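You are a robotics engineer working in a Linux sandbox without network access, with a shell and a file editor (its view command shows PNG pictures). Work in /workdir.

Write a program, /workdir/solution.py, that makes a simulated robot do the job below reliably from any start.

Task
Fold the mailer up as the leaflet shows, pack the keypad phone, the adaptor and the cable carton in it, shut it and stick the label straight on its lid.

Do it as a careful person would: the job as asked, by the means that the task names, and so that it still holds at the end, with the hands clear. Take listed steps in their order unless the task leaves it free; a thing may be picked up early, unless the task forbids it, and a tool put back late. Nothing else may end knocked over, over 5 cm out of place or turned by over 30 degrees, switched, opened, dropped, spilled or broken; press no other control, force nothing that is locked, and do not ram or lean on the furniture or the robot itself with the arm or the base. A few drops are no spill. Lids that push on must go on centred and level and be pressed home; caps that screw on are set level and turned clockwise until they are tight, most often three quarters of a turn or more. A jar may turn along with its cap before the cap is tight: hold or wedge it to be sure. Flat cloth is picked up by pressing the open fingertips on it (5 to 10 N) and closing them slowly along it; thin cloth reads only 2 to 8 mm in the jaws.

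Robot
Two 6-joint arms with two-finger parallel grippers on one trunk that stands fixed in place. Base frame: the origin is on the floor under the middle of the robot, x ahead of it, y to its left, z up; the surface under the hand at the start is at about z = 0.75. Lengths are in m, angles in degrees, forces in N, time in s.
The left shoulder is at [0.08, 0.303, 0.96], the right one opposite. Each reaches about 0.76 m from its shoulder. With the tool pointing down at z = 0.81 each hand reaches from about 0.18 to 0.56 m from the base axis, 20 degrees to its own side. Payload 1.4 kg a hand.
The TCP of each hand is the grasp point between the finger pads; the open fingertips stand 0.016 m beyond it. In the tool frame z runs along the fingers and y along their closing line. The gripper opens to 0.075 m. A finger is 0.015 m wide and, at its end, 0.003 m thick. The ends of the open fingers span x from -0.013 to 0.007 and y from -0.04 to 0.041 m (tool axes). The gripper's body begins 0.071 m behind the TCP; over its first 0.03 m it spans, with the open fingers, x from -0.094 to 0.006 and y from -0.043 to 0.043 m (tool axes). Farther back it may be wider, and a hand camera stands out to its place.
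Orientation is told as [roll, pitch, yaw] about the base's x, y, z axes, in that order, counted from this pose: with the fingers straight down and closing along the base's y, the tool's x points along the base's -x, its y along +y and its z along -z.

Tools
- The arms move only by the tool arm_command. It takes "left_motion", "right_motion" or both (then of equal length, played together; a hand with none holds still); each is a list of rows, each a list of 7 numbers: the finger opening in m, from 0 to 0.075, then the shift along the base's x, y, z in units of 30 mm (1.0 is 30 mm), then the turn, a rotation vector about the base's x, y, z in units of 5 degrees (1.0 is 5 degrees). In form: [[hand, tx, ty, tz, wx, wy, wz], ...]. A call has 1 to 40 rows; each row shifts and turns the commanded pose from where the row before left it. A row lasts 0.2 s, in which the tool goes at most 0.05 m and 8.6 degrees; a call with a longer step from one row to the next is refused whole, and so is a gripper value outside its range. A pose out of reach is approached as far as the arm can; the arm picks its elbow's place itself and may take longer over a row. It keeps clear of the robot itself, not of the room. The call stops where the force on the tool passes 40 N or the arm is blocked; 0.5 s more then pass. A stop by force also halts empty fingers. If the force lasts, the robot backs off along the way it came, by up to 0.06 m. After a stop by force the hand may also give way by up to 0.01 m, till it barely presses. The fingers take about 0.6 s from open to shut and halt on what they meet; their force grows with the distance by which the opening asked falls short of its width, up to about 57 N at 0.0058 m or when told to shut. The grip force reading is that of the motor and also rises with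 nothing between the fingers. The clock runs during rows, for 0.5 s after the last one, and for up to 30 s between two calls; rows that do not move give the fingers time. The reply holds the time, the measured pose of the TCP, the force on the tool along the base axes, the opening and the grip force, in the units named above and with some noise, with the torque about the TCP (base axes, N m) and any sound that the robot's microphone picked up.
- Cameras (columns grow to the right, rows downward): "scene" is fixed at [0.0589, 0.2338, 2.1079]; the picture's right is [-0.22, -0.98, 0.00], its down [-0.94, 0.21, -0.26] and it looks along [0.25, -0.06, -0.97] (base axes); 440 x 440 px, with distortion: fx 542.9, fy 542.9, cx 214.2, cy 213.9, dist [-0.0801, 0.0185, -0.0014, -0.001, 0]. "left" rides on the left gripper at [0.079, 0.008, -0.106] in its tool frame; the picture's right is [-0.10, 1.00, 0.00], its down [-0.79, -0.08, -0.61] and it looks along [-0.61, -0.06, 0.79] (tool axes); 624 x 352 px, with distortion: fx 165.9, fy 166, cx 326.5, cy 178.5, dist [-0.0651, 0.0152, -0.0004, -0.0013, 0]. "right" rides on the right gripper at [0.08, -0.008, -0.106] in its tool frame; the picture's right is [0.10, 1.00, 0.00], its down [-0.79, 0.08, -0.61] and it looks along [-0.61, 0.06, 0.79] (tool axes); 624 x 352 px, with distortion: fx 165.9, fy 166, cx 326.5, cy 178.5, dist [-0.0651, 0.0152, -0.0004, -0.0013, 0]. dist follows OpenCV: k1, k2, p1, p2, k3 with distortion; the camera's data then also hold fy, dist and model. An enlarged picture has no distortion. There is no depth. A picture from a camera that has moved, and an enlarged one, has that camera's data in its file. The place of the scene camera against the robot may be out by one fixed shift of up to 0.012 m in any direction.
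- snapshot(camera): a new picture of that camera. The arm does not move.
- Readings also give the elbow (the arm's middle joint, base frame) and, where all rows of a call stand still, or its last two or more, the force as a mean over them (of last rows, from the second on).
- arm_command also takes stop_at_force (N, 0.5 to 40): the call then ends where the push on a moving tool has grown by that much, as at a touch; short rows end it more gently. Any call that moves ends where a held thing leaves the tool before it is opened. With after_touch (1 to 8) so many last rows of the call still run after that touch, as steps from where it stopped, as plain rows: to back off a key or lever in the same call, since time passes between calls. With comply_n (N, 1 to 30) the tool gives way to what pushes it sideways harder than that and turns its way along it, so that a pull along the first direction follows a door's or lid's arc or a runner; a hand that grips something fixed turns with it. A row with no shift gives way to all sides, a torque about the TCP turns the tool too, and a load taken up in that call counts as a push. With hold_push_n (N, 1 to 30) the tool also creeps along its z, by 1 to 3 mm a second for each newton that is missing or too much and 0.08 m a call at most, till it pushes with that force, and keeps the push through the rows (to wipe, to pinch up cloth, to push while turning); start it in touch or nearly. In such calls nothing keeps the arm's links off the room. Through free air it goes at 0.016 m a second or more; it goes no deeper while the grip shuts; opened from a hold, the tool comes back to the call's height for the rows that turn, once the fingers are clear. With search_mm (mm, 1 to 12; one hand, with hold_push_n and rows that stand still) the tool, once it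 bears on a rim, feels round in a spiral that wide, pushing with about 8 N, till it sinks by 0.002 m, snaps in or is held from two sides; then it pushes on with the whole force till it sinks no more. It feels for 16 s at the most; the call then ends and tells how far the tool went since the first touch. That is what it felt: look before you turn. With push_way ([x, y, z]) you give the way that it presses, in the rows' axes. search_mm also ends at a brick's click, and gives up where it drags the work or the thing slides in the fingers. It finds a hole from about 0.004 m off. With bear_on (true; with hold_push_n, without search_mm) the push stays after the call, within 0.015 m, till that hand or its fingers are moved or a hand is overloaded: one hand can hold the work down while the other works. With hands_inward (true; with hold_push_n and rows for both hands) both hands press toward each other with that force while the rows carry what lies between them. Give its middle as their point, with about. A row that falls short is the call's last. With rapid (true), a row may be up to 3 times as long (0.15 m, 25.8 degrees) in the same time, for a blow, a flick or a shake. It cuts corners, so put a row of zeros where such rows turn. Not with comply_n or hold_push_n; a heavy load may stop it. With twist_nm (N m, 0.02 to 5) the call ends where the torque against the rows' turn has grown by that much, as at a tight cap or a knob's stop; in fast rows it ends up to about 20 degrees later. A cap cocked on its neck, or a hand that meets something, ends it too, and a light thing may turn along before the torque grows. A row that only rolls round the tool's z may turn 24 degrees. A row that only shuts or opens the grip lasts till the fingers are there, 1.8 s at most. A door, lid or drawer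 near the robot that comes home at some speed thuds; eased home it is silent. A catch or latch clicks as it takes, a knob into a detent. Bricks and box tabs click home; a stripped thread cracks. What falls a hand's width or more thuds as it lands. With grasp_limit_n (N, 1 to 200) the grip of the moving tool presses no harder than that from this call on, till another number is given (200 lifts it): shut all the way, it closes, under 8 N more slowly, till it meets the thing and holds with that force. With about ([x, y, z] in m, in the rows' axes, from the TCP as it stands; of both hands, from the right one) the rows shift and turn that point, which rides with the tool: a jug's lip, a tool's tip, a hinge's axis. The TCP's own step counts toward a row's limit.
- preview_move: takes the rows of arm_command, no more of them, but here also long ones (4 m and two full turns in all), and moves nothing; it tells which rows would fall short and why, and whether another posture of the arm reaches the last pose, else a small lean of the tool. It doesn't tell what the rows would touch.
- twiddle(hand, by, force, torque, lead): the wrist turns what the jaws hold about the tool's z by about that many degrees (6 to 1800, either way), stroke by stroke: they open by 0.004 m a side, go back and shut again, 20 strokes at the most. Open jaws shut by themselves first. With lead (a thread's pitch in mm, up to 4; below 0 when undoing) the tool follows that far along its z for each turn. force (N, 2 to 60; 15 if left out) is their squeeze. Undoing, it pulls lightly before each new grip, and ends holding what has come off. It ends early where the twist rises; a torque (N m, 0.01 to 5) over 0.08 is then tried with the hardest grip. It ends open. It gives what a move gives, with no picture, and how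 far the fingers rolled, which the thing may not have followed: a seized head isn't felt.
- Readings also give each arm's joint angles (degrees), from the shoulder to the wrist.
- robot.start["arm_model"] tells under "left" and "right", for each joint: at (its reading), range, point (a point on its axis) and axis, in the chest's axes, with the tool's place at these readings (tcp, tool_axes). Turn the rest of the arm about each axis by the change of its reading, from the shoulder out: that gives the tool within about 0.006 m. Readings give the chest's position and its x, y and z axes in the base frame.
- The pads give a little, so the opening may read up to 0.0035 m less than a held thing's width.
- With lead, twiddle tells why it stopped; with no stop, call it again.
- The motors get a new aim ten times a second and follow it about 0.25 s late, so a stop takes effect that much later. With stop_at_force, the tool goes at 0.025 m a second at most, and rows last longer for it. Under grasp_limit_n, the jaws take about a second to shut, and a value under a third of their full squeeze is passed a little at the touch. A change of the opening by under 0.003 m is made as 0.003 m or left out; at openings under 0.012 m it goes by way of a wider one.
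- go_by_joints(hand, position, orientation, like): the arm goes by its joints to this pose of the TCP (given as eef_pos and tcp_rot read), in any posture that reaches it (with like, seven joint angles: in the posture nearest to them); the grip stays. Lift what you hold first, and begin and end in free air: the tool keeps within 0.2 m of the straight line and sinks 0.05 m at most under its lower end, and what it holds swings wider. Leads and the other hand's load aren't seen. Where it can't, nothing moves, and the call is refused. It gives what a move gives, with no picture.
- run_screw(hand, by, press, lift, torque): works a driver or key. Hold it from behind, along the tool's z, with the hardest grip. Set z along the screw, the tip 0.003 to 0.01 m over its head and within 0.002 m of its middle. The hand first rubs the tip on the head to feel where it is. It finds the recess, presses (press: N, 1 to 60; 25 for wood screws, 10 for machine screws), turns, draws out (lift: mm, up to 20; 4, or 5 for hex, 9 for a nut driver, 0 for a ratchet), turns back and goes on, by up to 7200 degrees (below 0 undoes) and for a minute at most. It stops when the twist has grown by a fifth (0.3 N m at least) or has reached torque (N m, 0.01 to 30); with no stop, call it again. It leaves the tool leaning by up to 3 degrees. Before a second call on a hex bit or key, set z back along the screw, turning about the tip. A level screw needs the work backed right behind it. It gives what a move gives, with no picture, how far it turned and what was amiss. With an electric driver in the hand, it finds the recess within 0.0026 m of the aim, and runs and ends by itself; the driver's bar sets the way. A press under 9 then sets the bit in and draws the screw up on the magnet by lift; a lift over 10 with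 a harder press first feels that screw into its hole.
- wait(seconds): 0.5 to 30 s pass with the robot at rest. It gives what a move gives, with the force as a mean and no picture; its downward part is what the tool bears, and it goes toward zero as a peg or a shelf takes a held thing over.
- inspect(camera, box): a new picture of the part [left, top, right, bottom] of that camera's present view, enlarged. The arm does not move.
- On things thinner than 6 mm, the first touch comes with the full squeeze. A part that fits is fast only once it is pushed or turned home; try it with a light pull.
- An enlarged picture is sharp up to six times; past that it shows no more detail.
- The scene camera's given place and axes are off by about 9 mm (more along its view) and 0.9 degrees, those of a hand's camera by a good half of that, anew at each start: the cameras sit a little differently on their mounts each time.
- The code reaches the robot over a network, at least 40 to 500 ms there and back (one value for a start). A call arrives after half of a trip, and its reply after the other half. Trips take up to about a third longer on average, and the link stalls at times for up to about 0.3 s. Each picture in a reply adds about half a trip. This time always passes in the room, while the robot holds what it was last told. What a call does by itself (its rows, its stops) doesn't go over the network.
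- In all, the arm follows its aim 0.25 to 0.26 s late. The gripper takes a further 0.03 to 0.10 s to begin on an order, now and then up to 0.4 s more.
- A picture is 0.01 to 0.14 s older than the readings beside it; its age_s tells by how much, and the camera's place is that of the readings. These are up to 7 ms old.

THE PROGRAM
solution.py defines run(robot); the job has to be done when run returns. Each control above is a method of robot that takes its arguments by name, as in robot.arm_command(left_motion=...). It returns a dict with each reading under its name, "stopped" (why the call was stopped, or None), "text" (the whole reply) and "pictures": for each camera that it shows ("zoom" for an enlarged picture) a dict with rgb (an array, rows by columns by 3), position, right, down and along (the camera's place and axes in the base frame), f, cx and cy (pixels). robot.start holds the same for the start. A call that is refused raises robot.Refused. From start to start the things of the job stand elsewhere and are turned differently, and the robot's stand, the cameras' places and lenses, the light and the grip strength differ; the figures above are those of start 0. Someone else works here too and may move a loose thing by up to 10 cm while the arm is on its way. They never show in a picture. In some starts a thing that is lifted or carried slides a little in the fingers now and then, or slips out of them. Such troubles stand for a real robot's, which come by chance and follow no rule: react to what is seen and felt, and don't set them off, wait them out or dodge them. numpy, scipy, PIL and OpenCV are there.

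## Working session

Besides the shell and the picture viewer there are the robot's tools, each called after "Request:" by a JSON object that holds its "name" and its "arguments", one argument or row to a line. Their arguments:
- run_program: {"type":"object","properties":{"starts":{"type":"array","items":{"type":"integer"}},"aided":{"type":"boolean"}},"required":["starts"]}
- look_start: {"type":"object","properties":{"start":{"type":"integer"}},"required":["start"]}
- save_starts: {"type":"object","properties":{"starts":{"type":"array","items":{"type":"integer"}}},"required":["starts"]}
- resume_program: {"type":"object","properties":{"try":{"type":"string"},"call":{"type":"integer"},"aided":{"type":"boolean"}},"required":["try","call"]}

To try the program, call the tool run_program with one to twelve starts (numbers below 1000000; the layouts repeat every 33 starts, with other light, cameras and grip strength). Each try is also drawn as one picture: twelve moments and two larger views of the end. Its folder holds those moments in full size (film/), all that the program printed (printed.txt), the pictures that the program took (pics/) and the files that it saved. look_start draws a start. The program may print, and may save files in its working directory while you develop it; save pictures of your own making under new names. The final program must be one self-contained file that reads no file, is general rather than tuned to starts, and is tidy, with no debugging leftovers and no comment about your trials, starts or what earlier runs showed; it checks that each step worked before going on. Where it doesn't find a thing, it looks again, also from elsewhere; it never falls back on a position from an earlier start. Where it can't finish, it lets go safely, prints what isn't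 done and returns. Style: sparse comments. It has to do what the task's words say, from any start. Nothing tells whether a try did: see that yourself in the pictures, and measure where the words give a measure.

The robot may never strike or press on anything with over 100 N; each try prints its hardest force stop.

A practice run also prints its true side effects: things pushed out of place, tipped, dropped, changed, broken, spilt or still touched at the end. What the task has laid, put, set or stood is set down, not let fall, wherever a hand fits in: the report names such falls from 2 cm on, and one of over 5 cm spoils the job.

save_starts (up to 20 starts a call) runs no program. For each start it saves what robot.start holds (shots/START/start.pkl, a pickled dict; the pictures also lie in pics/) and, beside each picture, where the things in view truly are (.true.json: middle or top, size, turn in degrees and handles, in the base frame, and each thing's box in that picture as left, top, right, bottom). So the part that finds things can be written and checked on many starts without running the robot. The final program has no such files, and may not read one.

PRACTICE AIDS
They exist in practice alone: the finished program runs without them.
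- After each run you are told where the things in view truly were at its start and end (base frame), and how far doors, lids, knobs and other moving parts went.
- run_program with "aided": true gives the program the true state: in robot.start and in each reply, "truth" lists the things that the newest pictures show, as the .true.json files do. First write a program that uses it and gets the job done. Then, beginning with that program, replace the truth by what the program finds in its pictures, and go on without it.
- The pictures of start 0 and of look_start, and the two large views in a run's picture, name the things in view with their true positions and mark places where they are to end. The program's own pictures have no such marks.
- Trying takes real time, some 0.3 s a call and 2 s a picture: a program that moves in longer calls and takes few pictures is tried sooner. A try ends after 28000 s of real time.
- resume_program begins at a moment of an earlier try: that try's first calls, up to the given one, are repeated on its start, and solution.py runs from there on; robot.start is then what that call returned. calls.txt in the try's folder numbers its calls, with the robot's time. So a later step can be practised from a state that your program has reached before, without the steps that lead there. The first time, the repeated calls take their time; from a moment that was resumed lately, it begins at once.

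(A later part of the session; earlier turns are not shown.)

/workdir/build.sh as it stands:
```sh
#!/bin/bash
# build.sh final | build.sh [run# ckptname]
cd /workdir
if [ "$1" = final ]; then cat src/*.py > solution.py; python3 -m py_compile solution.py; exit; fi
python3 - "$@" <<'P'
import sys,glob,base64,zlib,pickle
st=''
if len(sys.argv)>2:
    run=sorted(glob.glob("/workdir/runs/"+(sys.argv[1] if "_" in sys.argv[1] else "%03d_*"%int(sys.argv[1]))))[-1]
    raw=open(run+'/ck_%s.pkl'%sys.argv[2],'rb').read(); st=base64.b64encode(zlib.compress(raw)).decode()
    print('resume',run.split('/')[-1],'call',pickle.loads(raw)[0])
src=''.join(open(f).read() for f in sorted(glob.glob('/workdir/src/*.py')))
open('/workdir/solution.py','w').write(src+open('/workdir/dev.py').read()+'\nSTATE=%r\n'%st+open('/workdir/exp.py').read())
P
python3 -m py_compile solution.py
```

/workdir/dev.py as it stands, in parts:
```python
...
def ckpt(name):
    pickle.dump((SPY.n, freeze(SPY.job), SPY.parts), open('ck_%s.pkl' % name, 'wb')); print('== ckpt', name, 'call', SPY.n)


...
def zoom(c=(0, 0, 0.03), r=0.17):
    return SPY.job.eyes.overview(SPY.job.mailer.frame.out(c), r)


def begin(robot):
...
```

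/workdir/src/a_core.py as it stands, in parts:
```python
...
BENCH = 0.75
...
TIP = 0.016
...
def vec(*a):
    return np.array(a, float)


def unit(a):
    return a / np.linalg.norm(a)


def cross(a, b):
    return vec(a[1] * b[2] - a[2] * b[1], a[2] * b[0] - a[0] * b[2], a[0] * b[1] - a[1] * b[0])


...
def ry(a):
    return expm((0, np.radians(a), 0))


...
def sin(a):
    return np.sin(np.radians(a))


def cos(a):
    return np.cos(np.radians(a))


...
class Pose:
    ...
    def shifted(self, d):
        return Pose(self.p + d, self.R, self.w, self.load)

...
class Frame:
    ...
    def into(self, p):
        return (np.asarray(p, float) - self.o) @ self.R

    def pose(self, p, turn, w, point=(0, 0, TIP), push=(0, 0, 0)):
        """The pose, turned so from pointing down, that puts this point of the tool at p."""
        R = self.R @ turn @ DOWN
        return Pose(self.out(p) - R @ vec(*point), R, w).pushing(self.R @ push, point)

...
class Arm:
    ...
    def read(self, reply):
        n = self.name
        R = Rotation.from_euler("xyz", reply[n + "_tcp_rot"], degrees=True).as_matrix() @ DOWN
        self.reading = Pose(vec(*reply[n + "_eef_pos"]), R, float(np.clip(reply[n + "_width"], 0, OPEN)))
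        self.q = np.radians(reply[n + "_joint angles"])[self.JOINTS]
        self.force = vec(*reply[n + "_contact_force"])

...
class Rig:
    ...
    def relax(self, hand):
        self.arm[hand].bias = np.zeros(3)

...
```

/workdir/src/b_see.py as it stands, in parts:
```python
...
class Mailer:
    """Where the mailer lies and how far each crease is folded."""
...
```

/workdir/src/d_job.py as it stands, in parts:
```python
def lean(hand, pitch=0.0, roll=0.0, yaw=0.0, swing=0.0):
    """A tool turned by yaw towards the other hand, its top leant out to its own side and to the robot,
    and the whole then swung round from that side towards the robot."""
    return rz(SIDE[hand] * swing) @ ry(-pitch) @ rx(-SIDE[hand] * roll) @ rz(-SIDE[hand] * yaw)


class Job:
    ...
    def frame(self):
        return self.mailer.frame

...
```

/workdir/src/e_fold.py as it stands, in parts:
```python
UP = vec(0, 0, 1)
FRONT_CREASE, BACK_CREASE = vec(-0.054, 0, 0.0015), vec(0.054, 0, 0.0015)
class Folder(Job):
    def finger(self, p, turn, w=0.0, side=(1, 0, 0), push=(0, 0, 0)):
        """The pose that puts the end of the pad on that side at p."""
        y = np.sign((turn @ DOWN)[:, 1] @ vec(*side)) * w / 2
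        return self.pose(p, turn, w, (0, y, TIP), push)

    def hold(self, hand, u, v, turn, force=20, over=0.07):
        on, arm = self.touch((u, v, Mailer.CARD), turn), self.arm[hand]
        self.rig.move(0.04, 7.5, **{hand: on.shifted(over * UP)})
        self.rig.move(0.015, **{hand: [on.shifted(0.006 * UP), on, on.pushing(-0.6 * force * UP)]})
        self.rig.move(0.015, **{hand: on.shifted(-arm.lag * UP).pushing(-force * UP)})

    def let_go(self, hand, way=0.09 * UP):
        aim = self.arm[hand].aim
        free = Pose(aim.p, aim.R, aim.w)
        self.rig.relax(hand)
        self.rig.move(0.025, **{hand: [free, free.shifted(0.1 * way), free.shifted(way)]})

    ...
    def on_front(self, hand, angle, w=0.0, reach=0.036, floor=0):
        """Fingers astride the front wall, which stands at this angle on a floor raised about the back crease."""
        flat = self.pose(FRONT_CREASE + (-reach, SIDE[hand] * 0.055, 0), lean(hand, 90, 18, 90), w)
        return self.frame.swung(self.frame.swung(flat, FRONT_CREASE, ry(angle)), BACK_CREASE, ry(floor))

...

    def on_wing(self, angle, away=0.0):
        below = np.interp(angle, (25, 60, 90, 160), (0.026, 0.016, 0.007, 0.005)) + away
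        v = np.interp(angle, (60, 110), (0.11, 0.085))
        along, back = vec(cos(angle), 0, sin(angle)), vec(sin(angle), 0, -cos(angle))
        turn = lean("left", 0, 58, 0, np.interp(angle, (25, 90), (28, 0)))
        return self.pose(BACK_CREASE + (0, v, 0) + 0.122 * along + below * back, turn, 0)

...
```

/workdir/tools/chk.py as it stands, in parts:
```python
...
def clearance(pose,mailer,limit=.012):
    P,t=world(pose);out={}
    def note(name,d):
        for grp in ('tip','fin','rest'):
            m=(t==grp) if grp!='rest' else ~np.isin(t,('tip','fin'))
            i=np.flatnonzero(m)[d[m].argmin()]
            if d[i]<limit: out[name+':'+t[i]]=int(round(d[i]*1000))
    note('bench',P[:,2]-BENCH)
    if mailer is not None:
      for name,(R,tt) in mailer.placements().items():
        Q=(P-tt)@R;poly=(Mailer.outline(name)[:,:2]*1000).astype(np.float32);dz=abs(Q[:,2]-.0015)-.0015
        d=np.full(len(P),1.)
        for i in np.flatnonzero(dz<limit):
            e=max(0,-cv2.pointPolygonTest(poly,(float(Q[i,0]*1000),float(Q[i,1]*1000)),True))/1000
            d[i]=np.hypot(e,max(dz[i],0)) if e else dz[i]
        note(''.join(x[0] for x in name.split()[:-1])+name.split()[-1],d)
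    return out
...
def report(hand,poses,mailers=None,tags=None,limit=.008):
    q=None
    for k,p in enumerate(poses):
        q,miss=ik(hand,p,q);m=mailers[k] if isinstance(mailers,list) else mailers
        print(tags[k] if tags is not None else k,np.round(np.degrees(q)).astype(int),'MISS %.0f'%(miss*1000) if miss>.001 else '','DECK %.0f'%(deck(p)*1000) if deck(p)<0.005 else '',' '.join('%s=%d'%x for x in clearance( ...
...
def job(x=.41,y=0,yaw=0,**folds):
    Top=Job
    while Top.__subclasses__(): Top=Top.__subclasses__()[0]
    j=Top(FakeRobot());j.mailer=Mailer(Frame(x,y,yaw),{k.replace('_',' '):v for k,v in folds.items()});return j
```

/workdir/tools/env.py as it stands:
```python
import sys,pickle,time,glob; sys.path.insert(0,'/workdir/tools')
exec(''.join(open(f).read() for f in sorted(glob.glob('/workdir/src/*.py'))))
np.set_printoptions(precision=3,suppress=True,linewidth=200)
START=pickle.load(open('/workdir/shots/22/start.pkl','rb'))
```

```bash
cd /workdir; python3 - <<'P'
s=open('src/e_fold.py').read()
i=s.index('    def on_wing(')
s=s[:i]+'''    def on_lid(self, angle, w=0.03, v=0.075, behind=0.0015, roll=72):
        """Fingers astride the left wing, with the end of the lower one behind the lid."""
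        along, back = vec(cos(angle), 0, sin(angle)), vec(sin(angle), 0, -cos(angle))
        axis = lean("left", 0, roll, 0, 8)[:, 2]
        y = unit(cross(axis, along))
        turn = np.column_stack([cross(y, axis), y, axis])
        return self.finger(BACK_CREASE + (0, v, 0) + 0.122 * along + behind * back, turn, w, back)

    def raise_back(self):
        move, follow = self.rig.move, self.rig.follow
        outside = self.on_lid(21, 0.04, 0.155, 0.022)
        move(0.04, 7.5, left=outside.shifted(0.07 * UP))
        follow("left", [outside], 0.015, 0)
        move(0.012, left=[self.on_lid(21, 0.04, behind=0.018), self.on_lid(28)])
        move(0.008, rest=1, right=self.on_front("right", 52, 0.03))
        away = self.on_front("right", 52, 0.03, 0.09)
        move(0.03, right=[away, away.shifted(0.06 * UP)])
        self.hold("right", -0.03, -0.06, lean("right", 12, 33, 90), 16, 0.11)
        follow("left", [self.on_lid(a) for a in (42, 55, 70, 85, 98, 110)], 0.015, within=0.005)
        self.rig.relax("left")
        move(0.02, left=[self.on_lid(a) for a in (95, 80, 62)])
'''
open('src/e_fold.py','w').write(s)
P
cat > /tmp/t.py <<'P'
exec(open('/workdir/tools/chk.py').read())
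for y in (0,.11):
  j=job(.41,y,0)
  A=[21,21,28,42,55,70,85,98,110,125]
  poses=[j.on_lid(21,.04,.155,.022),j.on_lid(21,.04,behind=.018)]+[j.on_lid(a) for a in A[2:]]
  report('left',poses,[Mailer(j.frame,dict(back=max(23,a),front=50)) for a in A],A)
P
python3 /tmp/t.py
```

```text
21 [-2 77 47 39 19 -4]   
21 [ 6 71 60 11 23 17]   lwing:fin=-1
28 [ 7 64 68 10 23 11]   lid:tip=-1 lid:fin=0 lwing:tip=5 lwing:fin=-1
42 [ 7 55 79  7 23 -1]   lid:tip=-1 lid:fin=-1 lwing:tip=4 lwing:fin=0
55 [  8  46  90   3  24 -12]   lid:tip=-1 lid:fin=-1 lwing:tip=4 lwing:fin=0
70 [  9  37 103  -2  25 -25]   lid:tip=-1 lid:fin=-1 lwing:tip=4 lwing:fin=0
85 [ 10  29 116  -9  25 -38]   lid:tip=-1 lid:fin=-1 lwing:tip=4 lwing:fin=-1
98 [ 11  23 127 -16  26 -50]   lid:tip=-1 lid:fin=-1 lwing:tip=4 lwing:fin=-1
110 [ 12  20 136 -23  27 -61]   lid:tip=0 lid:fin=0 lwing:tip=4 lwing:fin=-1
125 [ 14  21 146 -36  28 -75]   lid:tip=0 lid:fin=0 lwing:tip=4 lwing:fin=1
21 [-14  98  34  86  19 -40] MISS 167  
21 [ -5  81  36  55  18 -14]   lwing:fin=-1
28 [ -6  72  48  52  18 -21]   lid:tip=-1 lid:fin=0 lwing:tip=5 lwing:fin=-1
42 [ -5  61  63  48  18 -34]   lid:tip=-1 lid:fin=-1 lwing:tip=4 lwing:fin=0
55 [ -6  52  76  45  18 -47]   lid:tip=-1 lid:fin=-1 lwing:tip=4 lwing:fin=0
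70 [ -6  42  90  42  18 -62]   lid:tip=-1 lid:fin=-1 lwing:tip=4 lwing:fin=0
85 [ -6  33 103  38  18 -79]   lid:tip=-1 lid:fin=-1 lwing:tip=4 lwing:fin=-1
98 [ -7  27 113  35  18 -94]   lid:tip=-1 lid:fin=-1 lwing:tip=4 lwing:fin=-1
110 [  -8   24  122   33   18 -110]   lid:tip=0 lid:fin=0 lwing:tip=4 lwing:fin=-1
125 [  -9   22  132   28   18 -116] MISS 51  lid:tip=0 lid:fin=0 lwing:tip=4 lwing:fin=1
```

```bash
cd /workdir; cat > exp.py <<'P'
def run(robot):
    j=begin(robot)
    j.raise_back(); ckpt('back'); zoom((0.03,0,0.08),0.25)
P
./build.sh 41 cracked
```

```text
resume 041_start22 call 99
```

Request:
{"name": "resume_program", "arguments": {
  "try": "041_start22",
  "call": 99,
  "aided": true
}}

```text
start 22: the program ran to its end; ended at 200 s after 22 calls; force stops 0; side effects: mp box is still touched; mp box left dust is still touched; picture: runs/043_start22/film.png
truly, at the start (base frame, m): mailer middle [0.383, -0.005, 0.751], turned -96.0 degrees; keypad phone middle [0.407, 0.303, 0.758], turned 165.0 degrees; mailer inside top [0.387, -0.005, 0.753], turned -96.0 degrees; adaptor middle [0.557, 0.204, 0.761], turned -84.0 degrees; cable carton middle [0.68, 0.129, 0.759], turned 166.0 degrees; label middle [0.544, -0.313, 0.825], turned -106.0 degrees; mailer right front ear middle [0.287, -0.111, 0.751], turned to -0.0 degrees (shut 90.0, open 0.0); mailer right outer wall middle [0.369, -0.132, 0.751], turned to -0.0 degrees (shut 90.0, open 0.0); mailer right wall top middle [0.365, -0.166, 0.751], turned to 0.0 degrees (shut 90.0, open 0.0); mailer front wall middle [0.299, 0.005, 0.751], turned to -0.0 degrees (shut 90.0, open 0.0); mailer right inner wall middle [0.361, -0.2, 0.751], turned to 0.0 degrees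 (shut 90.0, open 0.0); mailer right back ear middle [0.454, -0.13, 0.751], turned to 0.0 degrees (shut 90.0, open 0.0); mailer back wall middle [0.468, -0.014, 0.751], turned to -0.0 degrees (shut 90.0, open 0.0); mailer left front ear middle [0.313, 0.12, 0.751], turned to -0.0 degrees (shut 90.0, open 0.0); mailer left wall top middle [0.401, 0.157, 0.751], turned to 0.0 degrees (shut 90.0, open 0.0); mailer left inner wall middle [0.405, 0.191, 0.751], turned to 0.0 degrees (shut 90.0, open 0.0)
truly, at the end (base frame, m): mailer middle [0.416, 0.009, 0.751], turned -90.0 degrees; keypad phone middle [0.407, 0.303, 0.758], turned 165.0 degrees; mailer inside top [0.42, 0.009, 0.753], turned -90.0 degrees; adaptor middle [0.598, 0.141, 0.761], turned -85.0 degrees; cable carton middle [0.68, 0.129, 0.759], turned 166.0 degrees; label middle [0.544, -0.313, 0.825], turned -106.0 degrees; mailer left lid wing middle [0.52, 0.117, 0.855], turned to 2.1 degrees (shut 90.0, open 0.0); mailer right front ear middle [0.343, -0.108, 0.775], turned to 0.0 degrees (shut 90.0, open 0.0); mailer right outer wall middle [0.417, -0.119, 0.752], turned to 0.4 degrees (shut 90.0, open 0.0); mailer lid middle [0.521, 0.01, 0.855], turned to 2.1 degrees (shut 90.0, open 0.0); mailer front wall middle [0.342, 0.008, 0.775], turned to 50.2 degrees (shut 90.0, open 0.0); mailer tuck flap middle [0.556, 0.01, 0.927], turned to -1.0 degrees (shut 90.0, open 0.0); mailer right wall top middle [0.417, -0.154, 0.752], turned to -0.0 degrees (shut 90.0, open 0.0); mailer left back ear middle [0.483, 0.126, 0.778], turned to 0.3 degrees (shut 90.0, open 0.0); mailer right back ear middle [0.484, -0.107, 0.778], turned to 0.2 degrees (shut 90.0, open 0.0); mailer back wall middle [0.484, 0.009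, 0.78], turned to 62.5 degrees (shut 90.0, open 0.0)
truly, parts that move: mailer right front ear turns from 90 (shut) to 0 (open) degrees: -0 at the start, -0 to -0 on the way, 0 at the end; mailer right outer wall turns from 90 (shut) to 0 (open) degrees: -0 at the start, -0 to 0.6 on the way, 0.4 at the end; mailer right wall top turns from 90 (shut) to 0 (open) degrees: 0 at the start, 0 to 0 on the way, -0 at the end; mailer front wall turns from 90 (shut) to 0 (open) degrees: -0 at the start, -0 to 52 on the way, 50.2 at the end; mailer right inner wall turns from 90 (shut) to 0 (open) degrees: 0 at the start, 0 to 0 on the way, 0 at the end; mailer right back ear turns from 90 (shut) to 0 (open) degrees: 0 at the start, 0 to 0.2 on the way, 0.2 at the end; mailer back wall turns from 90 (shut) to 0 (open) degrees: -0 at the start, -0 to 101.3 on the way, 62.5 at the end; mailer left front ear turns from 90 (shut) to 0 (open) degrees: -0 at the start, -0 to -0 on the way, -0 at the end
100 raise_bac+3 L[133 143 64] F[3 1 -1] w40 m[13 -6 1] -0 fw=52
101 follow+4 L[141 143 46] F[-2 -1 9] w39 m[13 -6 1] -0 fw=52
102 follow+4 L[146 144 46] F[0 1 8] w39 m[13 -6 1] -0 fw=52
103 follow+4 L[146 144 46] F[-1 -1 7] w39 m[13 -6 1] -0 fw=52
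104 follow+4 L[146 144 46] F[1 1 8] w39 m[13 -6 1] -0 fw=52
105 raise_bac+5 L[165 74 62] F[2 0 0] w30 m[13 -6 2] -0 bw=30 fw=52 llwg=3
106 raise_bac+6 R[-77 -56 30] F[1 0 1] w30 m[13 -6 2] -0 bw=30 fw=51 llwg=3
107 raise_bac+8 R[-109 -54 132] F[0 0 -1] w30 m[13 -6 2] -0 bw=30 fw=50 llwg=3
108 hold+2 R[-28 -59 116] F[-3 -2 0] w0 m[13 -6 2] -0 t1 bw=30 fw=50 llwg=3
109 hold+3 R[-32 -63 4] F[0 1 11] w0 m[13 -7 1] -0 bw=30 fw=50 llwg=4
110 hold+4 R[-36 -66 1] F[-2 -2 25] w0 m[13 -7 1] -0 bw=31 fw=50 llwg=4
111 follow+4 L[147 76 82] F[4 0 -2] w30 m[13 -7 1] -0 bw=40 fw=50 llwg=6 l=2
112 follow+4 L[118 75 103] F[0 0 -1] w30 m[13 -7 1] -0 bw=52 fw=50 llwg=13 l=3
113 follow+4 L[88 73 121] F[5 1 -2] w30 m[13 -7 2] -0 bw=67 fw=50 llwg=10 l=5
114 follow+4 L[56 72 128] F[5 1 -2] w30 m[13 -7 1] -0 bw=82 fw=50 llwg=6 l=5
115 follow+4 L[26 72 124] F[3 -1 -1] w30 m[13 -7 1] -0 bw=95 fw=50 llwg=3 l=5
116 follow+4 L[11 74 123] F[5 1 0] w30 m[7 -3 1] 3 bw=99 fw=50 llwg=3 l=5 tf=-5
117 follow+4 L[9 74 120] F[5 1 4] w30 g3 m[7 -3 1] 3 bw=100 fw=50 llwg=3 l=5 tf=-8
118 follow+4 L[7 74 119] F[3 0 6] w30 g3 m[7 -3 1] 3 bw=101 fw=50 llwg=3 l=3 tf=-9
119 follow+4 L[6 74 119] F[4 0 5] w30 g3 m[7 -3 1] 3 bw=101 fw=50 llwg=3 l=3 tf=-9
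120 raise_bac+12 L[101 69 116] F[-2 -1 0] w30 m[7 -3 1] 3 bw=62 fw=50 llwg=2 l=2
== ckpt back call 120
```

View /workdir/runs/043_start22/film.png

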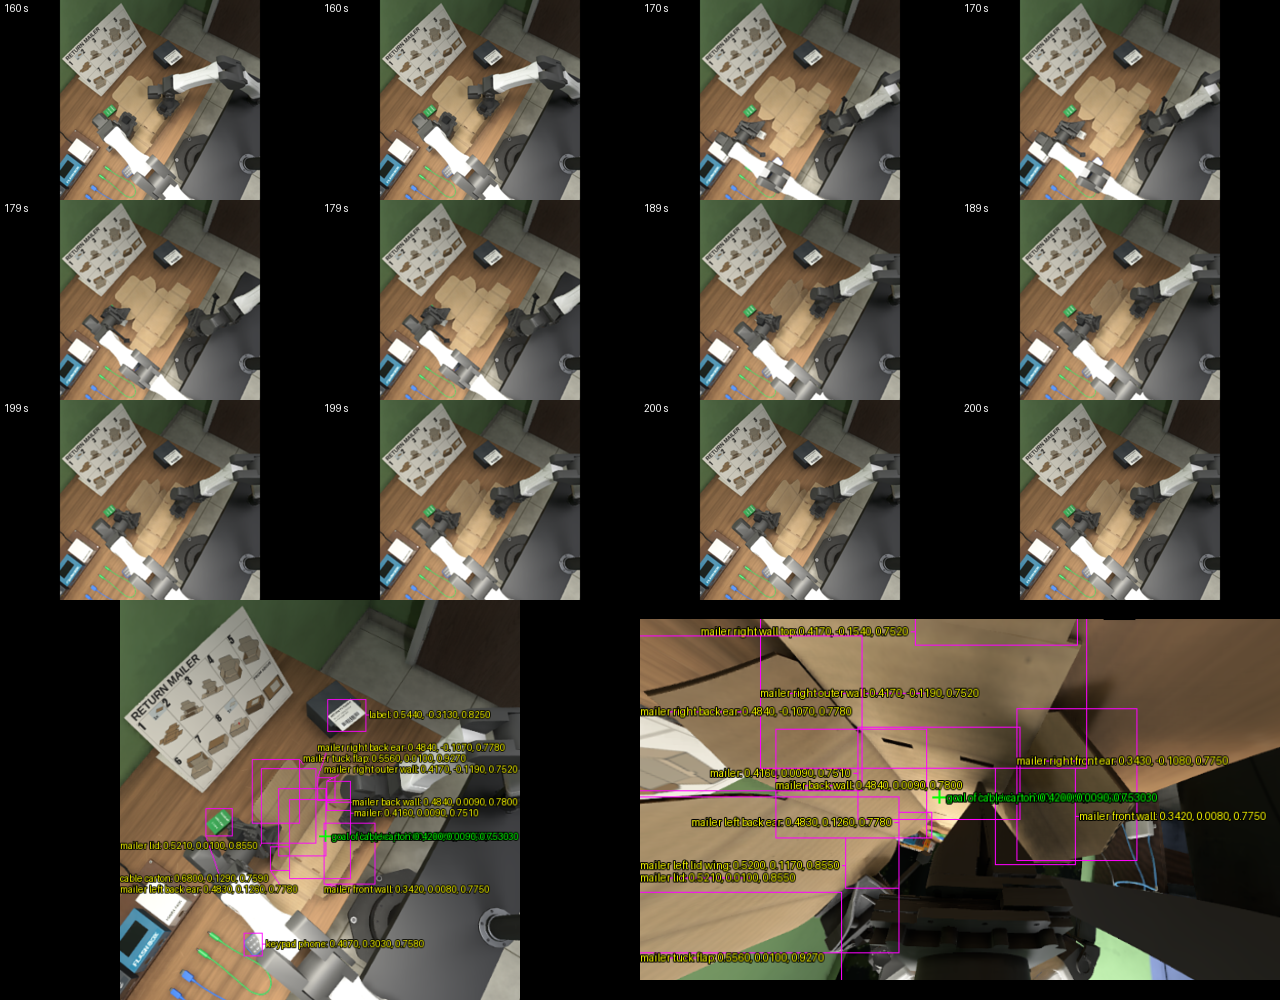

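```bash
cd /workdir
python3 - <<'P'
s=open('src/e_fold.py').read()
i=s.index('    def on_lid(')
s=s[:i]+'''    def on_lid(self, angle, w=0.03, v=0.075, behind=0.0015):
        """Fingers astride the left wing, or shut, with the end of the lower one behind the lid."""
        along, back = vec(cos(angle), 0, sin(angle)), vec(sin(angle), 0, -cos(angle))
        axis = lean("left", 0, np.interp(angle, (25, 50, 100, 150), (58, 72, 72, 45)), 0, 8)[:, 2]
        y = unit(cross(axis, along if w else back))
        turn = np.column_stack([cross(y, axis), y, axis])
        p = BACK_CREASE + (0, v, 0) + 0.122 * along + behind * back
        return self.finger(p, turn, w, back) if w else self.pose(p, turn, 0, (0.006, 0, TIP))

    def raise_back(self):
        move, follow = self.rig.move, self.rig.follow
        outside = self.on_lid(21, 0.055, 0.15, 0.028)
        move(0.04, 7.5, left=outside.shifted(0.07 * UP))
        move(0.012, left=[outside, self.on_lid(21, 0.055, 0.1, 0.03), self.on_lid(28, 0.045, 0.09, 0.025)])
        move(0.008, rest=1, right=self.on_front("right", 52, 0.03))
        away = self.on_front("right", 52, 0.03, 0.09)
        move(0.03, right=[away, away.shifted(0.06 * UP)])
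        self.hold("right", -0.03, -0.06, lean("right", 12, 33, 90), 14, 0.11)
        move(0.012, left=self.on_lid(32, 0.04, 0.075, 0.015))
        follow("left", [self.on_lid(a) for a in (44, 57, 70, 84, 97)], 0.015, within=0.008)
        self.rig.relax("left")
        move(0.02, left=[self.on_lid(a) for a in (84, 70, 56)] + [self.on_lid(52, 0.04, 0.16, 0.018)])
        self.let_go("right", 0.11 * UP)
        move(0.04, 7.5, left=[self.on_lid(52, 0, 0.16, 0.02), self.on_lid(52, 0, 0.072, 0.015)])
        self.hold("right", 0, -0.175, lean("right", 5, 20, 0), 14, 0.11)
        follow("left", [self.on_lid(a, 0, 0.072) for a in (70, 88, 106, 124, 142, 160)], 0.015, within=0.004)
        self.rig.relax("left")
        move(0.02, left=[self.on_lid(a, 0, 0.072) for a in (145, 130, 115, 100, 85, 70)])
        self.let_go("left", self.frame.R @ vec(0, 0.09, 0.02))
        self.let_go("right", 0.12 * UP)
'''
open('src/e_fold.py','w').write(s)
s=open('tools/chk.py').read()
s=s.replace("    note('bench',P[:,2]-BENCH)\n","""    note('bench',P[:,2]-BENCH)
    if mailer is not None:
        Q=mailer.frame.into(P); outside=(Q[:,1]>np.where(abs(Q[:,0])<.06,.235,.15))|(Q[:,0]>.28)
        note('THINGS',np.where(outside,Q[:,2]-.024,1.))
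""")
open('tools/chk.py','w').write(s)
P
cat > /tmp/t.py <<'P'
exec(open('/workdir/tools/chk.py').read())
for y in (0,.11):
  j=job(.41,y,0)
  A=[21,21,28,32,44,57,70,97,52,52,52,70,88,106,124,142,160]
  poses=[j.on_lid(21,.055,.15,.028),j.on_lid(21,.055,.1,.03),j.on_lid(28,.045,.09,.025),j.on_lid(32,.04,.075,.015)]+[j.on_lid(a) for a in A[4:8]]+[j.on_lid(52,.04,.16,.018),j.on_lid(52,0,.16,.02),j.on_lid(52,0,.072,.015)]+[j.on_lid(a,0,.072) for a in A[11:]]
  report('left',poses,[Mailer(j.frame,dict(back=max(23,a),front=50)) for a in A],A)
P
python3 /tmp/t.py
```

```text
21 [ 2 75 42 49 33 -4]   THINGS:tip=-9 THINGS:fin=-6
21 [ 7 73 46 38 35  5]   THINGS:fin=5 lwing:fin=7
28 [ 8 68 53 34 34  1]   lwing:fin=-1
32 [ 9 64 60 28 32  1]   lid:fin=7 lwing:fin=-1
44 [ 8 53 78 13 26 -6]   lid:tip=-1 lid:fin=-1 lwing:tip=4 lwing:fin=-1
57 [  8  45  92   3  24 -14]   lid:tip=-1 lid:fin=-1 lwing:tip=4 lwing:fin=0
70 [  9  37 103  -2  25 -25]   lid:tip=-1 lid:fin=-1 lwing:tip=4 lwing:fin=0
97 [ 11  24 126 -15  26 -49]   lid:tip=-1 lid:fin=-1 lwing:tip=4 lwing:fin=-1
52 [ -2  54  75  34  19 -34]   
52 [-5 72 56 43 18 44]   THINGS:body=-5
52 [ 5 65 74  7 22 71]   THINGS:body=-2 lwing:fin=-1 lwing:body=7
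70 [ 5 52 89  3 22 55]   lid:tip=-1 lid:fin=-1 lwing:tip=8 lwing:fin=-1
88 [  6  43 101  -2  23  39]   lid:tip=-1 lid:fin=-1 lwing:tip=8 lwing:fin=-1 lwing:body=8
106 [  8  34 111  -2  27  21]   lid:tip=0 lid:fin=0 lwing:tip=7 lwing:fin=-1 lwing:body=7
124 [ 13  26 118   6  37   3]   lid:tip=0 lid:fin=2 lwing:tip=7 lwing:fin=2
142 [ 19  22 122   8  47  -9]   lid:tip=0 lid:fin=4 lwing:tip=8 lwing:fin=5
160 [ 23  22 129   2  53 -23]   lid:tip=0 lid:fin=5 lwing:fin=7
21 [-10  89  34  86  32 -26] MISS 150  THINGS:tip=-9 THINGS:fin=-6
21 [ -5  83  34  67  32 -16] MISS 55  THINGS:fin=5 lwing:fin=7
28 [ -4  76  36  61  31 -21]   lwing:fin=-1
32 [ -3  69  48  54  28 -22]   lid:fin=7 lwing:fin=-1
44 [ -5  59  64  49  22 -35]   lid:tip=-1 lid:fin=-1 lwing:tip=4 lwing:fin=-1
57 [ -6  50  78  44  18 -49]   lid:tip=-1 lid:fin=-1 lwing:tip=4 lwing:fin=0
70 [ -6  42  90  42  18 -62]   lid:tip=-1 lid:fin=-1 lwing:tip=4 lwing:fin=0
97 [ -7  28 113  36  18 -93]   lid:tip=-1 lid:fin=-1 lwing:tip=4 lwing:fin=-1
52 [-15  75  34  86  19 -73] MISS 26  
52 [-17  96  34  86  20   8] MISS 128  THINGS:body=-5
52 [-8 74 51 54 18 36]   THINGS:body=-2 lwing:fin=-1 lwing:body=7
70 [-8 60 71 49 18 17]   lid:tip=-1 lid:fin=-1 lwing:tip=8 lwing:fin=-1
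88 [-8 50 84 46 18  0]   lid:tip=-1 lid:fin=-1 lwing:tip=8 lwing:fin=-1 lwing:body=8
106 [ -7  39  98  41  21 -16]   lid:tip=0 lid:fin=0 lwing:tip=7 lwing:fin=-1 lwing:body=7
124 [ -5  29 111  35  31 -27]   lid:tip=0 lid:fin=2 lwing:tip=7 lwing:fin=2
142 [  0  22 121  28  41 -35]   lid:tip=0 lid:fin=4 lwing:tip=8 lwing:fin=5
160 [  4  20 130  19  46 -48]   lid:tip=0 lid:fin=5 lwing:fin=7
```

```bash
cd /workdir; python3 - <<'P'
s=open('src/e_fold.py').read()
s=s.replace('''        axis = lean("left", 0, np.interp(angle, (25, 50, 100, 150), (58, 72, 72, 45)), 0, 8)[:, 2]
        y = unit(cross(axis, along if w else back))
''','''        roll = np.interp(angle, (25, 50, 100, 150), (60, 72, 72, 45))
        axis = lean("left", 0, roll, 0, np.interp(angle, (40, 80), (10 + 150 * max(0, self.frame.o[1]), 6)))[:, 2]
        y = unit(cross(axis, along if w else ry(min(0, angle - 75)) @ back))
''')
s=s.replace("self.on_lid(21, 0.055, 0.15, 0.028)","self.on_lid(21, 0.05, 0.148, 0.012)").replace("self.on_lid(21, 0.055, 0.1, 0.03)","self.on_lid(21, 0.05, 0.115, 0.024)")
s=s.replace("[self.on_lid(52, 0.04, 0.16, 0.018)]","[self.on_lid(52, 0.03, 0.15, 0.005)]").replace("self.on_lid(52, 0, 0.16, 0.02), self.on_lid(52, 0, 0.072, 0.015)","self.on_lid(52, 0, 0.15, 0.012), self.on_lid(52, 0, 0.08, 0.025)")
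open('src/e_fold.py','w').write(s)
P
cat > /tmp/t.py <<'P'
exec(open('/workdir/tools/chk.py').read())
for y in (0,.11):
  j=job(.41,y,0)
  A=[21,21,28,32,44,57,70,97,52,52,52,70,88,106,124,142,160]
  poses=[j.on_lid(21,.05,.148,.012),j.on_lid(21,.05,.115,.024),j.on_lid(28,.045,.09,.025),j.on_lid(32,.04,.075,.015)]+[j.on_lid(a) for a in A[4:8]]+[j.on_lid(52,.03,.15,.005),j.on_lid(52,0,.15,.012),j.on_lid(52,0,.08,.025)]+[j.on_lid(a,0,.072) for a in A[11:]]
  report('left',poses[:13],[Mailer(j.frame,dict(back=max(23,a),front=50)) for a in A],A)
P
python3 /tmp/t.py; ./build.sh 41 cracked
```

```text
21 [ 1 68 54 40 32 -1]   THINGS:tip=7
21 [ 5 70 54 33 33  5]   THINGS:fin=5
28 [ 7 66 60 26 33  4]   lwing:fin=-1
32 [ 9 61 66 20 32  4]   lid:fin=8 lwing:fin=-1
44 [ 8 52 82  8 27 -3]   lid:tip=-1 lid:fin=-1 lwing:tip=4 lwing:fin=-1
57 [  8  45  93   2  24 -13]   lid:tip=-1 lid:fin=-1 lwing:tip=4 lwing:fin=0
70 [  9  38 102   1  24 -27]   lid:tip=-1 lid:fin=-1 lwing:tip=4 lwing:fin=-1
97 [ 11  25 123 -10  24 -53]   lid:tip=0 lid:fin=-1 lwing:tip=4 lwing:fin=-1
52 [ -1  50  81  26  19 -29]   
52 [-4 67 62 36 19 28]   
52 [ 4 66 68 11 22 49]   lwing:fin=1
70 [ 6 53 87  7 22 48]   lid:tip=-1 lid:fin=-1 lwing:tip=8 lwing:fin=-1
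88 [ 6 45 98  4 22 36]   lid:tip=0 lid:fin=-1 lwing:tip=7 lwing:fin=-1
21 [-11  57  77  21  34  -2]   THINGS:tip=6 THINGS:fin=8
21 [-7 57 80 13 35  4]   THINGS:fin=6 lwing:fin=6
28 [-4 53 85  6 36  4]   lwing:fin=-1
32 [-3 50 91  1 35  4]   lid:fin=5 lwing:fin=-1
44 [ -4  43 100  -5  29  -3]   lid:tip=-1 lid:fin=0 lwing:tip=4 lwing:fin=-1
57 [ -5  40 100   6  22 -23]   lid:tip=-1 lid:fin=0 lwing:tip=4 lwing:fin=-1
70 [ -6  38  97  29  19 -53]   lid:tip=-1 lid:fin=-1 lwing:tip=4 lwing:fin=0
97 [  -7   30  109   44   18 -100]   lid:tip=0 lid:fin=-1 lwing:tip=4 lwing:fin=-1
52 [-15  47  86  29  19 -37]   
52 [-17  64  68  38  18  21]   
52 [-8 59 81  7 21 43]   lwing:fin=-1
70 [-8 55 79 36 18 21]   lid:tip=-1 lid:fin=-1 lwing:tip=8 lwing:fin=-1
88 [-8 52 79 54 18 -5]   lid:tip=0 lid:fin=-1 lwing:tip=7 lwing:fin=-1
resume 041_start22 call 99
```

Request:
{"name": "resume_program", "arguments": {
  "try": "041_start22",
  "call": 99,
  "aided": true
}}

```text
start 22: the program ran to its end; ended at 224 s after 29 calls; force stops 0; side effects: none; picture: runs/044_start22/film.png
truly, at the start (base frame, m): mailer middle [0.383, -0.005, 0.751], turned -96.0 degrees; keypad phone middle [0.407, 0.303, 0.758], turned 165.0 degrees; mailer inside top [0.387, -0.005, 0.753], turned -96.0 degrees; adaptor middle [0.557, 0.204, 0.761], turned -84.0 degrees; cable carton middle [0.68, 0.129, 0.759], turned 166.0 degrees; label middle [0.544, -0.313, 0.825], turned -106.0 degrees; mailer right front ear middle [0.287, -0.111, 0.751], turned to -0.0 degrees (shut 90.0, open 0.0); mailer right outer wall middle [0.369, -0.132, 0.751], turned to -0.0 degrees (shut 90.0, open 0.0); mailer right wall top middle [0.365, -0.166, 0.751], turned to 0.0 degrees (shut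 90.0, open 0.0); mailer front wall middle [0.299, 0.005, 0.751], turned to -0.0 degrees (shut 90.0, open 0.0); mailer right inner wall middle [0.361, -0.2, 0.751], turned to 0.0 degrees (shut 90.0, open 0.0); mailer right back ear middle [0.454, -0.13, 0.751], turned to 0.0 degrees (shut 90.0, open 0.0); mailer back wall middle [0.468, -0.014, 0.751], turned to -0.0 degrees (shut 90.0, open 0.0); mailer left front ear middle [0.313, 0.12, 0.751], turned to -0.0 degrees (shut 90.0, open 0.0); mailer left wall top middle [0.401, 0.157, 0.751], turned to 0.0 degrees (shut 90.0, open 0.0); mailer left inner wall middle [0.405, 0.191, 0.751], turned to 0.0 degrees (shut 90.0, open 0.0)
truly, at the end (base frame, m): mailer middle [0.404, -0.014, 0.752], turned -100.0 degrees; keypad phone middle [0.407, 0.303, 0.758], turned 165.0 degrees; mailer inside top [0.408, -0.015, 0.753], turned -100.0 degrees; adaptor middle [0.557, 0.204, 0.761], turned -84.0 degrees; cable carton middle [0.68, 0.129, 0.759], turned 166.0 degrees; label middle [0.544, -0.313, 0.825], turned -106.0 degrees; mailer right back ear middle [0.462, -0.143, 0.768], turned to 0.2 degrees (shut 90.0, open 0.0); mailer right wall top middle [0.376, -0.174, 0.752], turned to 0.8 degrees (shut 90.0, open 0.0); mailer right outer wall middle [0.382, -0.14, 0.751], turned to -0.0 degrees (shut 90.0, open 0.0); mailer left lid wing middle [0.572, 0.066, 0.813], turned to -1.3 degrees (shut 90.0, open 0.0); mailer right inner wall middle [0.37, -0.208, 0.752], turned to 0.0 degrees (shut 90.0, open 0.0); mailer right lid wing middle [0.535, -0.146, 0.814], turned to 0.1 degrees (shut 90.0, open 0.0); mailer left back ear middle [0.502, 0.087, 0.768], turned to 0.3 degrees (shut 90.0, open 0.0); mailer right front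 ear middle [0.312, -0.116, 0.775], turned to 0.0 degrees (shut 90.0, open 0.0); mailer left inner wall middle [0.438, 0.179, 0.752], turned to -0.1 degrees (shut 90.0, open 0.0); mailer left wall top middle [0.432, 0.146, 0.752], turned to -0.1 degrees (shut 90.0, open 0.0)
truly, parts that move: mailer right front ear turns from 90 (shut) to 0 (open) degrees: -0 at the start, -0 to -0 on the way, 0 at the end; mailer right outer wall turns from 90 (shut) to 0 (open) degrees: -0 at the start, -0.1 to 0.6 on the way, -0 at the end; mailer right wall top turns from 90 (shut) to 0 (open) degrees: 0 at the start, 0 to 0.8 on the way, 0.8 at the end; mailer front wall turns from 90 (shut) to 0 (open) degrees: -0 at the start, -0 to 51.6 on the way, 50.2 at the end; mailer right inner wall turns from 90 (shut) to 0 (open) degrees: 0 at the start, 0 to 0 on the way, 0 at the end; mailer right back ear turns from 90 (shut) to 0 (open) degrees: 0 at the start, 0 to 0.2 on the way, 0.2 at the end; mailer back wall turns from 90 (shut) to 0 (open) degrees: -0 at the start, -0 to 94.1 on the way, 32.8 at the end; mailer left front ear turns from 90 (shut) to 0 (open) degrees: -0 at the start, -0 to 0.4 on the way, 0.4 at the end
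100 raise_bac+3 L[165 134 123] F[-5 -1 -1] w50 m[13 -6 2] -0 fw=52
101 raise_bac+4 L[162 81 50] F[-1 -1 0] w44 m[13 -7 2] -0 bw=26 fw=52 llwg=2
102 raise_bac+5 R[-76 -56 30] F[-1 1 0] w30 m[13 -7 2] -1 bw=26 fw=51 llwg=2
103 raise_bac+7 R[-108 -54 135] F[1 -1 -2] w30 m[13 -7 2] -1 bw=26 fw=50 llwg=2
104 hold+2 R[-27 -59 118] F[-3 -1 0] w0 m[13 -7 2] -1 bw=26 fw=50 llwg=2
105 hold+3 R[-31 -63 5] F[-1 -2 15] w0 m[13 -7 1] -1 bw=27 fw=50 llwg=2
106 hold+4 R[-33 -64 2] F[-2 -2 22] w0 m[13 -7 1] -1 bw=27 fw=50 llwg=2
107 raise_bac+9 L[158 72 61] F[3 1 -2] w40 m[14 -7 1] -1 bw=33 fw=50 llwg=5
108 follow+4 L[138 72 83] F[2 -1 -2] w30 m[14 -7 1] -1 bw=44 fw=50 llwg=10 l=2
109 follow+4 L[110 71 105] F[4 -1 -2] w30 m[14 -7 2] -1 bw=56 fw=50 llwg=14 l=3
110 follow+4 L[85 74 120] F[4 1 -3] w30 m[13 -7 2] -0 bw=69 fw=50 llwg=9 l=5
111 follow+4 L[56 73 127] F[5 2 -2] w30 m[13 -6 1] -0 bw=82 fw=50 llwg=4 l=5
112 follow+4 L[29 74 125] F[3 0 -1] w30 m[13 -6 1] -0 bw=94 fw=50 llwg=3 l=5
113 raise_bac+12 L[124 143 102] F[-4 -3 1] w30 m[13 -6 1] -0 bw=40 fw=50
114 let_go+4 R[-28 -59 116] F[0 0 -1] w0 m[13 -6 1] -0 fw=50
115 raise_bac+14 L[152 79 74] F[5 1 -2] w0 m[-1 -28 18] -7 t17 bw=39 fw=50
116 hold+2 R[ 0 -175 115] F[-4 0 0] w0 m[11 -29 37] -7 t40 
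117 hold+3 R[-1 -176 2] F[1 -1 9] w0 m[-3 -28 2] -7 
118 hold+4 R[-1 -177 1] F[0 0 18] w0 m[-3 -28 2] -7 
119 follow+4 L[103 71 110] F[4 0 -2] w0 m[-3 -28 2] -7 
120 follow+4 L[68 73 122] F[3 0 -1] w0 m[-3 -28 2] -7 
121 follow+4 L[25 71 122] F[2 1 -1] w0 m[-3 -28 2] -7 
122 follow+4 L[-9 70 105] F[2 0 0] w0 m[-3 -28 2] -7 
123 follow+4 L[-38 70 80] F[2 0 0] w0 m[-3 -28 2] -7 fw=50
124 follow+4 L[-57 70 47] F[1 0 -1] w0 m[-3 -28 2] -7 fw=50
125 raise_bac+18 L[106 71 114] F[-4 0 1] w0 m[-3 -28 2] -7 
126 let_go+4 L[104 165 134] F[-1 -2 0] w0 m[-3 -28 2] -7 bw=33
127 let_go+4 R[ 2 -175 124] F[1 1 0] w0 m[-3 -27 2] -7 
== ckpt back call 127
```

```bash
cd /workdir; python3 - <<'P'
s=open('src/e_fold.py').read()
s=s.replace("along if w else ry(min(0, angle - 75)) @ back","ry(max(0, angle - 90)) @ along if w else ry(min(0, angle - 75)) @ back")
i=s.index('        self.hold("right", -0.03, -0.06, lean("right", 12, 33, 90), 14, 0.11)')
s=s[:i]+'''        self.hold("right", -0.03, -0.06, lean("right", 24, 33, 90), 14, 0.11)
        move(0.012, left=self.on_lid(32, 0.045, 0.075, 0.015))
        follow("left", [self.on_lid(a, 0.045) for a in (46, 62, 78, 95, 112)], 0.015, within=0.008)
        self.rig.relax("left")
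        move(0.02, left=[self.on_lid(a, 0.045) for a in (95, 78, 62, 48)] + [self.on_lid(46, 0.045, 0.15, 0.008)])
        move(0.04, 7.5, left=self.on_lid(44, 0, 0.155, 0.008))
        move(0.015, left=[self.on_lid(44, 0, 0.1, 0.022), self.on_lid(60, 0, 0.072, 0.012)])
        self.let_go("right", 0.11 * UP)
        self.hold("right", 0, -0.175, lean("right", 5, 20, 0), 14, 0.11)
        follow("left", [self.on_lid(a, 0, 0.072) for a in (72, 90, 108, 126, 144, 162)], 0.015, within=0.004)
        self.rig.relax("left")
        move(0.02, left=[self.on_lid(a, 0, 0.072) for a in (145, 130, 115, 100, 85, 70)])
        self.let_go("left", self.frame.R @ vec(0, 0.09, 0.02))
        self.let_go("right", 0.12 * UP)
'''
open('src/e_fold.py','w').write(s)
P
./build.sh 41 cracked
```

```text
resume 041_start22 call 99
```

Request:
{"name": "resume_program", "arguments": {
  "try": "041_start22",
  "call": 99,
  "aided": true
}}

```text
start 22: the program ran to its end; ended at 228 s after 33 calls; force stops 0; side effects: none; picture: runs/045_start22/film.png
truly, at the start (base frame, m): mailer middle [0.383, -0.005, 0.751], turned -96.0 degrees; keypad phone middle [0.407, 0.303, 0.758], turned 165.0 degrees; mailer inside top [0.387, -0.005, 0.753], turned -96.0 degrees; adaptor middle [0.557, 0.204, 0.761], turned -84.0 degrees; cable carton middle [0.68, 0.129, 0.759], turned 166.0 degrees; label middle [0.544, -0.313, 0.825], turned -106.0 degrees; mailer right front ear middle [0.287, -0.111, 0.751], turned to -0.0 degrees (shut 90.0, open 0.0); mailer right outer wall middle [0.369, -0.132, 0.751], turned to -0.0 degrees (shut 90.0, open 0.0); mailer right wall top middle [0.365, -0.166, 0.751], turned to 0.0 degrees (shut 90.0, open 0.0); mailer front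 wall middle [0.299, 0.005, 0.751], turned to -0.0 degrees (shut 90.0, open 0.0); mailer right inner wall middle [0.361, -0.2, 0.751], turned to 0.0 degrees (shut 90.0, open 0.0); mailer right back ear middle [0.454, -0.13, 0.751], turned to 0.0 degrees (shut 90.0, open 0.0); mailer back wall middle [0.468, -0.014, 0.751], turned to -0.0 degrees (shut 90.0, open 0.0); mailer left front ear middle [0.313, 0.12, 0.751], turned to -0.0 degrees (shut 90.0, open 0.0); mailer left wall top middle [0.401, 0.157, 0.751], turned to 0.0 degrees (shut 90.0, open 0.0); mailer left inner wall middle [0.405, 0.191, 0.751], turned to 0.0 degrees (shut 90.0, open 0.0)
truly, at the end (base frame, m): mailer middle [0.407, 0.001, 0.752], turned -87.0 degrees; keypad phone middle [0.407, 0.303, 0.758], turned 165.0 degrees; mailer inside top [0.411, 0.001, 0.753], turned -87.0 degrees; adaptor middle [0.557, 0.204, 0.761], turned -84.0 degrees; cable carton middle [0.68, 0.129, 0.759], turned 166.0 degrees; label middle [0.544, -0.313, 0.825], turned -106.0 degrees; mailer right lid wing middle [0.469, -0.103, 0.866], turned to 0.1 degrees (shut 90.0, open 0.0); mailer left lid wing middle [0.456, 0.112, 0.866], turned to 1.4 degrees (shut 90.0, open 0.0); mailer right wall top middle [0.417, -0.161, 0.752], turned to -0.8 degrees (shut 90.0, open 0.0); mailer right inner wall middle [0.419, -0.195, 0.752], turned to 0.9 degrees (shut 90.0, open 0.0); mailer right back ear middle [0.474, -0.111, 0.781], turned to -4.2 degrees (shut 90.0, open 0.0); mailer left back ear middle [0.46, 0.121, 0.781], turned to -4.2 degrees (shut 90.0, open 0.0); mailer right outer wall middle [0.415, -0.126, 0.752], turned to 0.1 degrees (shut 90.0, open 0.0); mailer right front ear middle [0.337, -0.119,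 0.77], turned to 0.0 degrees (shut 90.0, open 0.0); mailer lid middle [0.463, 0.004, 0.866], turned to 15.2 degrees (shut 90.0, open 0.0); mailer left wall top middle [0.398, 0.163, 0.752], turned to -0.1 degrees (shut 90.0, open 0.0)
truly, parts that move: mailer right front ear turns from 90 (shut) to 0 (open) degrees: -0 at the start, -0 to -0 on the way, 0 at the end; mailer right outer wall turns from 90 (shut) to 0 (open) degrees: -0 at the start, -0.8 to 0.6 on the way, 0.1 at the end; mailer right wall top turns from 90 (shut) to 0 (open) degrees: 0 at the start, -0.8 to 0 on the way, -0.8 at the end; mailer front wall turns from 90 (shut) to 0 (open) degrees: -0 at the start, -0 to 51.6 on the way, 38.4 at the end; mailer right inner wall turns from 90 (shut) to 0 (open) degrees: 0 at the start, 0 to 1.1 on the way, 0.9 at the end; mailer right back ear turns from 90 (shut) to 0 (open) degrees: 0 at the start, -17.2 to 0.2 on the way, -4.2 at the end; mailer back wall turns from 90 (shut) to 0 (open) degrees: -0 at the start, -0 to 109.6 on the way, 82.4 at the end; mailer left front ear turns from 90 (shut) to 0 (open) degrees: -0 at the start, -0 to 0.4 on the way, 0.4 at the end
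100 raise_bac+3 L[165 133 122] F[-1 0 0] w50 m[13 -6 2] -0 fw=52
101 raise_bac+4 L[163 80 51] F[3 0 -1] w44 m[13 -7 2] -0 bw=27 fw=52
102 raise_bac+5 R[-76 -56 30] F[0 0 0] w30 m[13 -7 2] -0 bw=27 fw=51
103 raise_bac+7 R[-108 -54 135] F[0 1 -1] w30 m[13 -7 2] -0 bw=27 fw=50
104 hold+2 R[-28 -61 119] F[-3 0 1] w0 m[13 -7 2] -0 bw=27 fw=50
105 hold+3 R[-33 -62 5] F[-1 0 9] w0 m[13 -7 1] -1 bw=27 fw=50
106 hold+4 R[-34 -65 3] F[-2 -1 20] w0 m[13 -7 1] -1 bw=27 fw=50
107 raise_bac+9 L[156 70 63] F[6 2 -1] w44 m[13 -7 1] -1 bw=33 fw=50 llwg=5
108 follow+4 L[127 70 92] F[5 -1 -2] w44 m[13 -7 1] -1 bw=47 fw=50 llwg=12 l=2
109 follow+4 L[97 69 113] F[4 1 -2] w44 m[13 -7 2] -1 bw=60 fw=50 llwg=13 l=4
110 follow+4 L[63 72 125] F[5 2 -2] w44 m[13 -7 2] -0 bw=76 fw=50 llwg=6 l=5
111 follow+4 L[25 72 126] F[5 1 -1] w44 m[12 -7 1] -0 bw=93 fw=50 llwg=3 l=5
112 follow+4 L[-10 71 120] F[3 0 -1] w44 m[12 -6 1] -0 bw=110 fw=50 llwg=2 l=5
113 raise_bac+12 L[130 141 98] F[-4 -2 1] w44 m[12 -6 1] -0 bw=49 fw=50
114 raise_bac+13 L[155 155 80] F[-3 -2 2] w0 m[12 -6 1] -0 bw=49 fw=50
115 raise_bac+14 L[131 72 94] F[0 0 0] w0 m[13 -7 1] -0 bw=64 fw=50 llwg=4
116 let_go+4 R[-30 -58 115] F[0 0 -2] w0 m[3 -9 1] 5 bw=56 fw=50 llwg=2
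117 hold+2 R[ 1 -174 115] F[-2 0 0] w0 m[1 -11 1] 6 bw=55 llwg=2
118 hold+3 R[-3 -177 2] F[1 0 8] w0 m[0 -12 2] 6 bw=54 llwg=2
119 hold+4 R[-2 -178 0] F[-2 -1 18] w0 m[0 -12 2] 6 bw=54 llwg=2
120 follow+4 L[98 73 110] F[0 0 0] w0 m[0 -12 2] 6 bw=67 llwg=2
121 follow+4 L[65 70 124] F[2 1 0] w0 m[0 -12 2] 6 bw=80 llwg=2 l=2
122 follow+4 L[26 71 123] F[3 0 0] w0 m[0 -12 2] 6 llwg=2 l=3
123 follow+4 L[-10 73 104] F[4 1 0] w0 m[0 -12 2] 6 l=4
124 follow+4 L[-40 69 79] F[1 0 1] w0 m[-1 -12 2] 6 l=6
125 follow+4 L[-37 61 61] F[4 1 4] w0 m[-1 -12 2] 6 lbe=-6 rbe=-6
126 follow+4 L[-57 67 51] F[2 2 6] w0 m[-1 -12 2] 6 lbe=-11 rbe=-11
127 follow+4 L[-65 67 45] F[-1 0 8] w0 m[-1 -12 2] 6 lbe=-15 rbe=-15
128 follow+4 L[-65 67 45] F[-1 1 8] w0 m[-1 -12 2] 6 lbe=-17 rbe=-17
129 raise_bac+19 L[105 71 116] F[-2 0 1] w0 m[-1 -12 2] 6 bw=82 lbe=-4 l=15 rbe=-4
130 let_go+4 L[103 161 134] F[-4 -3 0] w0 m[-1 -12 2] 6 fw=38 lbe=-4 l=15 rbe=-4
131 let_go+4 R[ 1 -174 123] F[-1 0 -1] w0 m[-1 -12 2] 6 lbe=-4 l=15 rbe=-4
== ckpt back call 131
```

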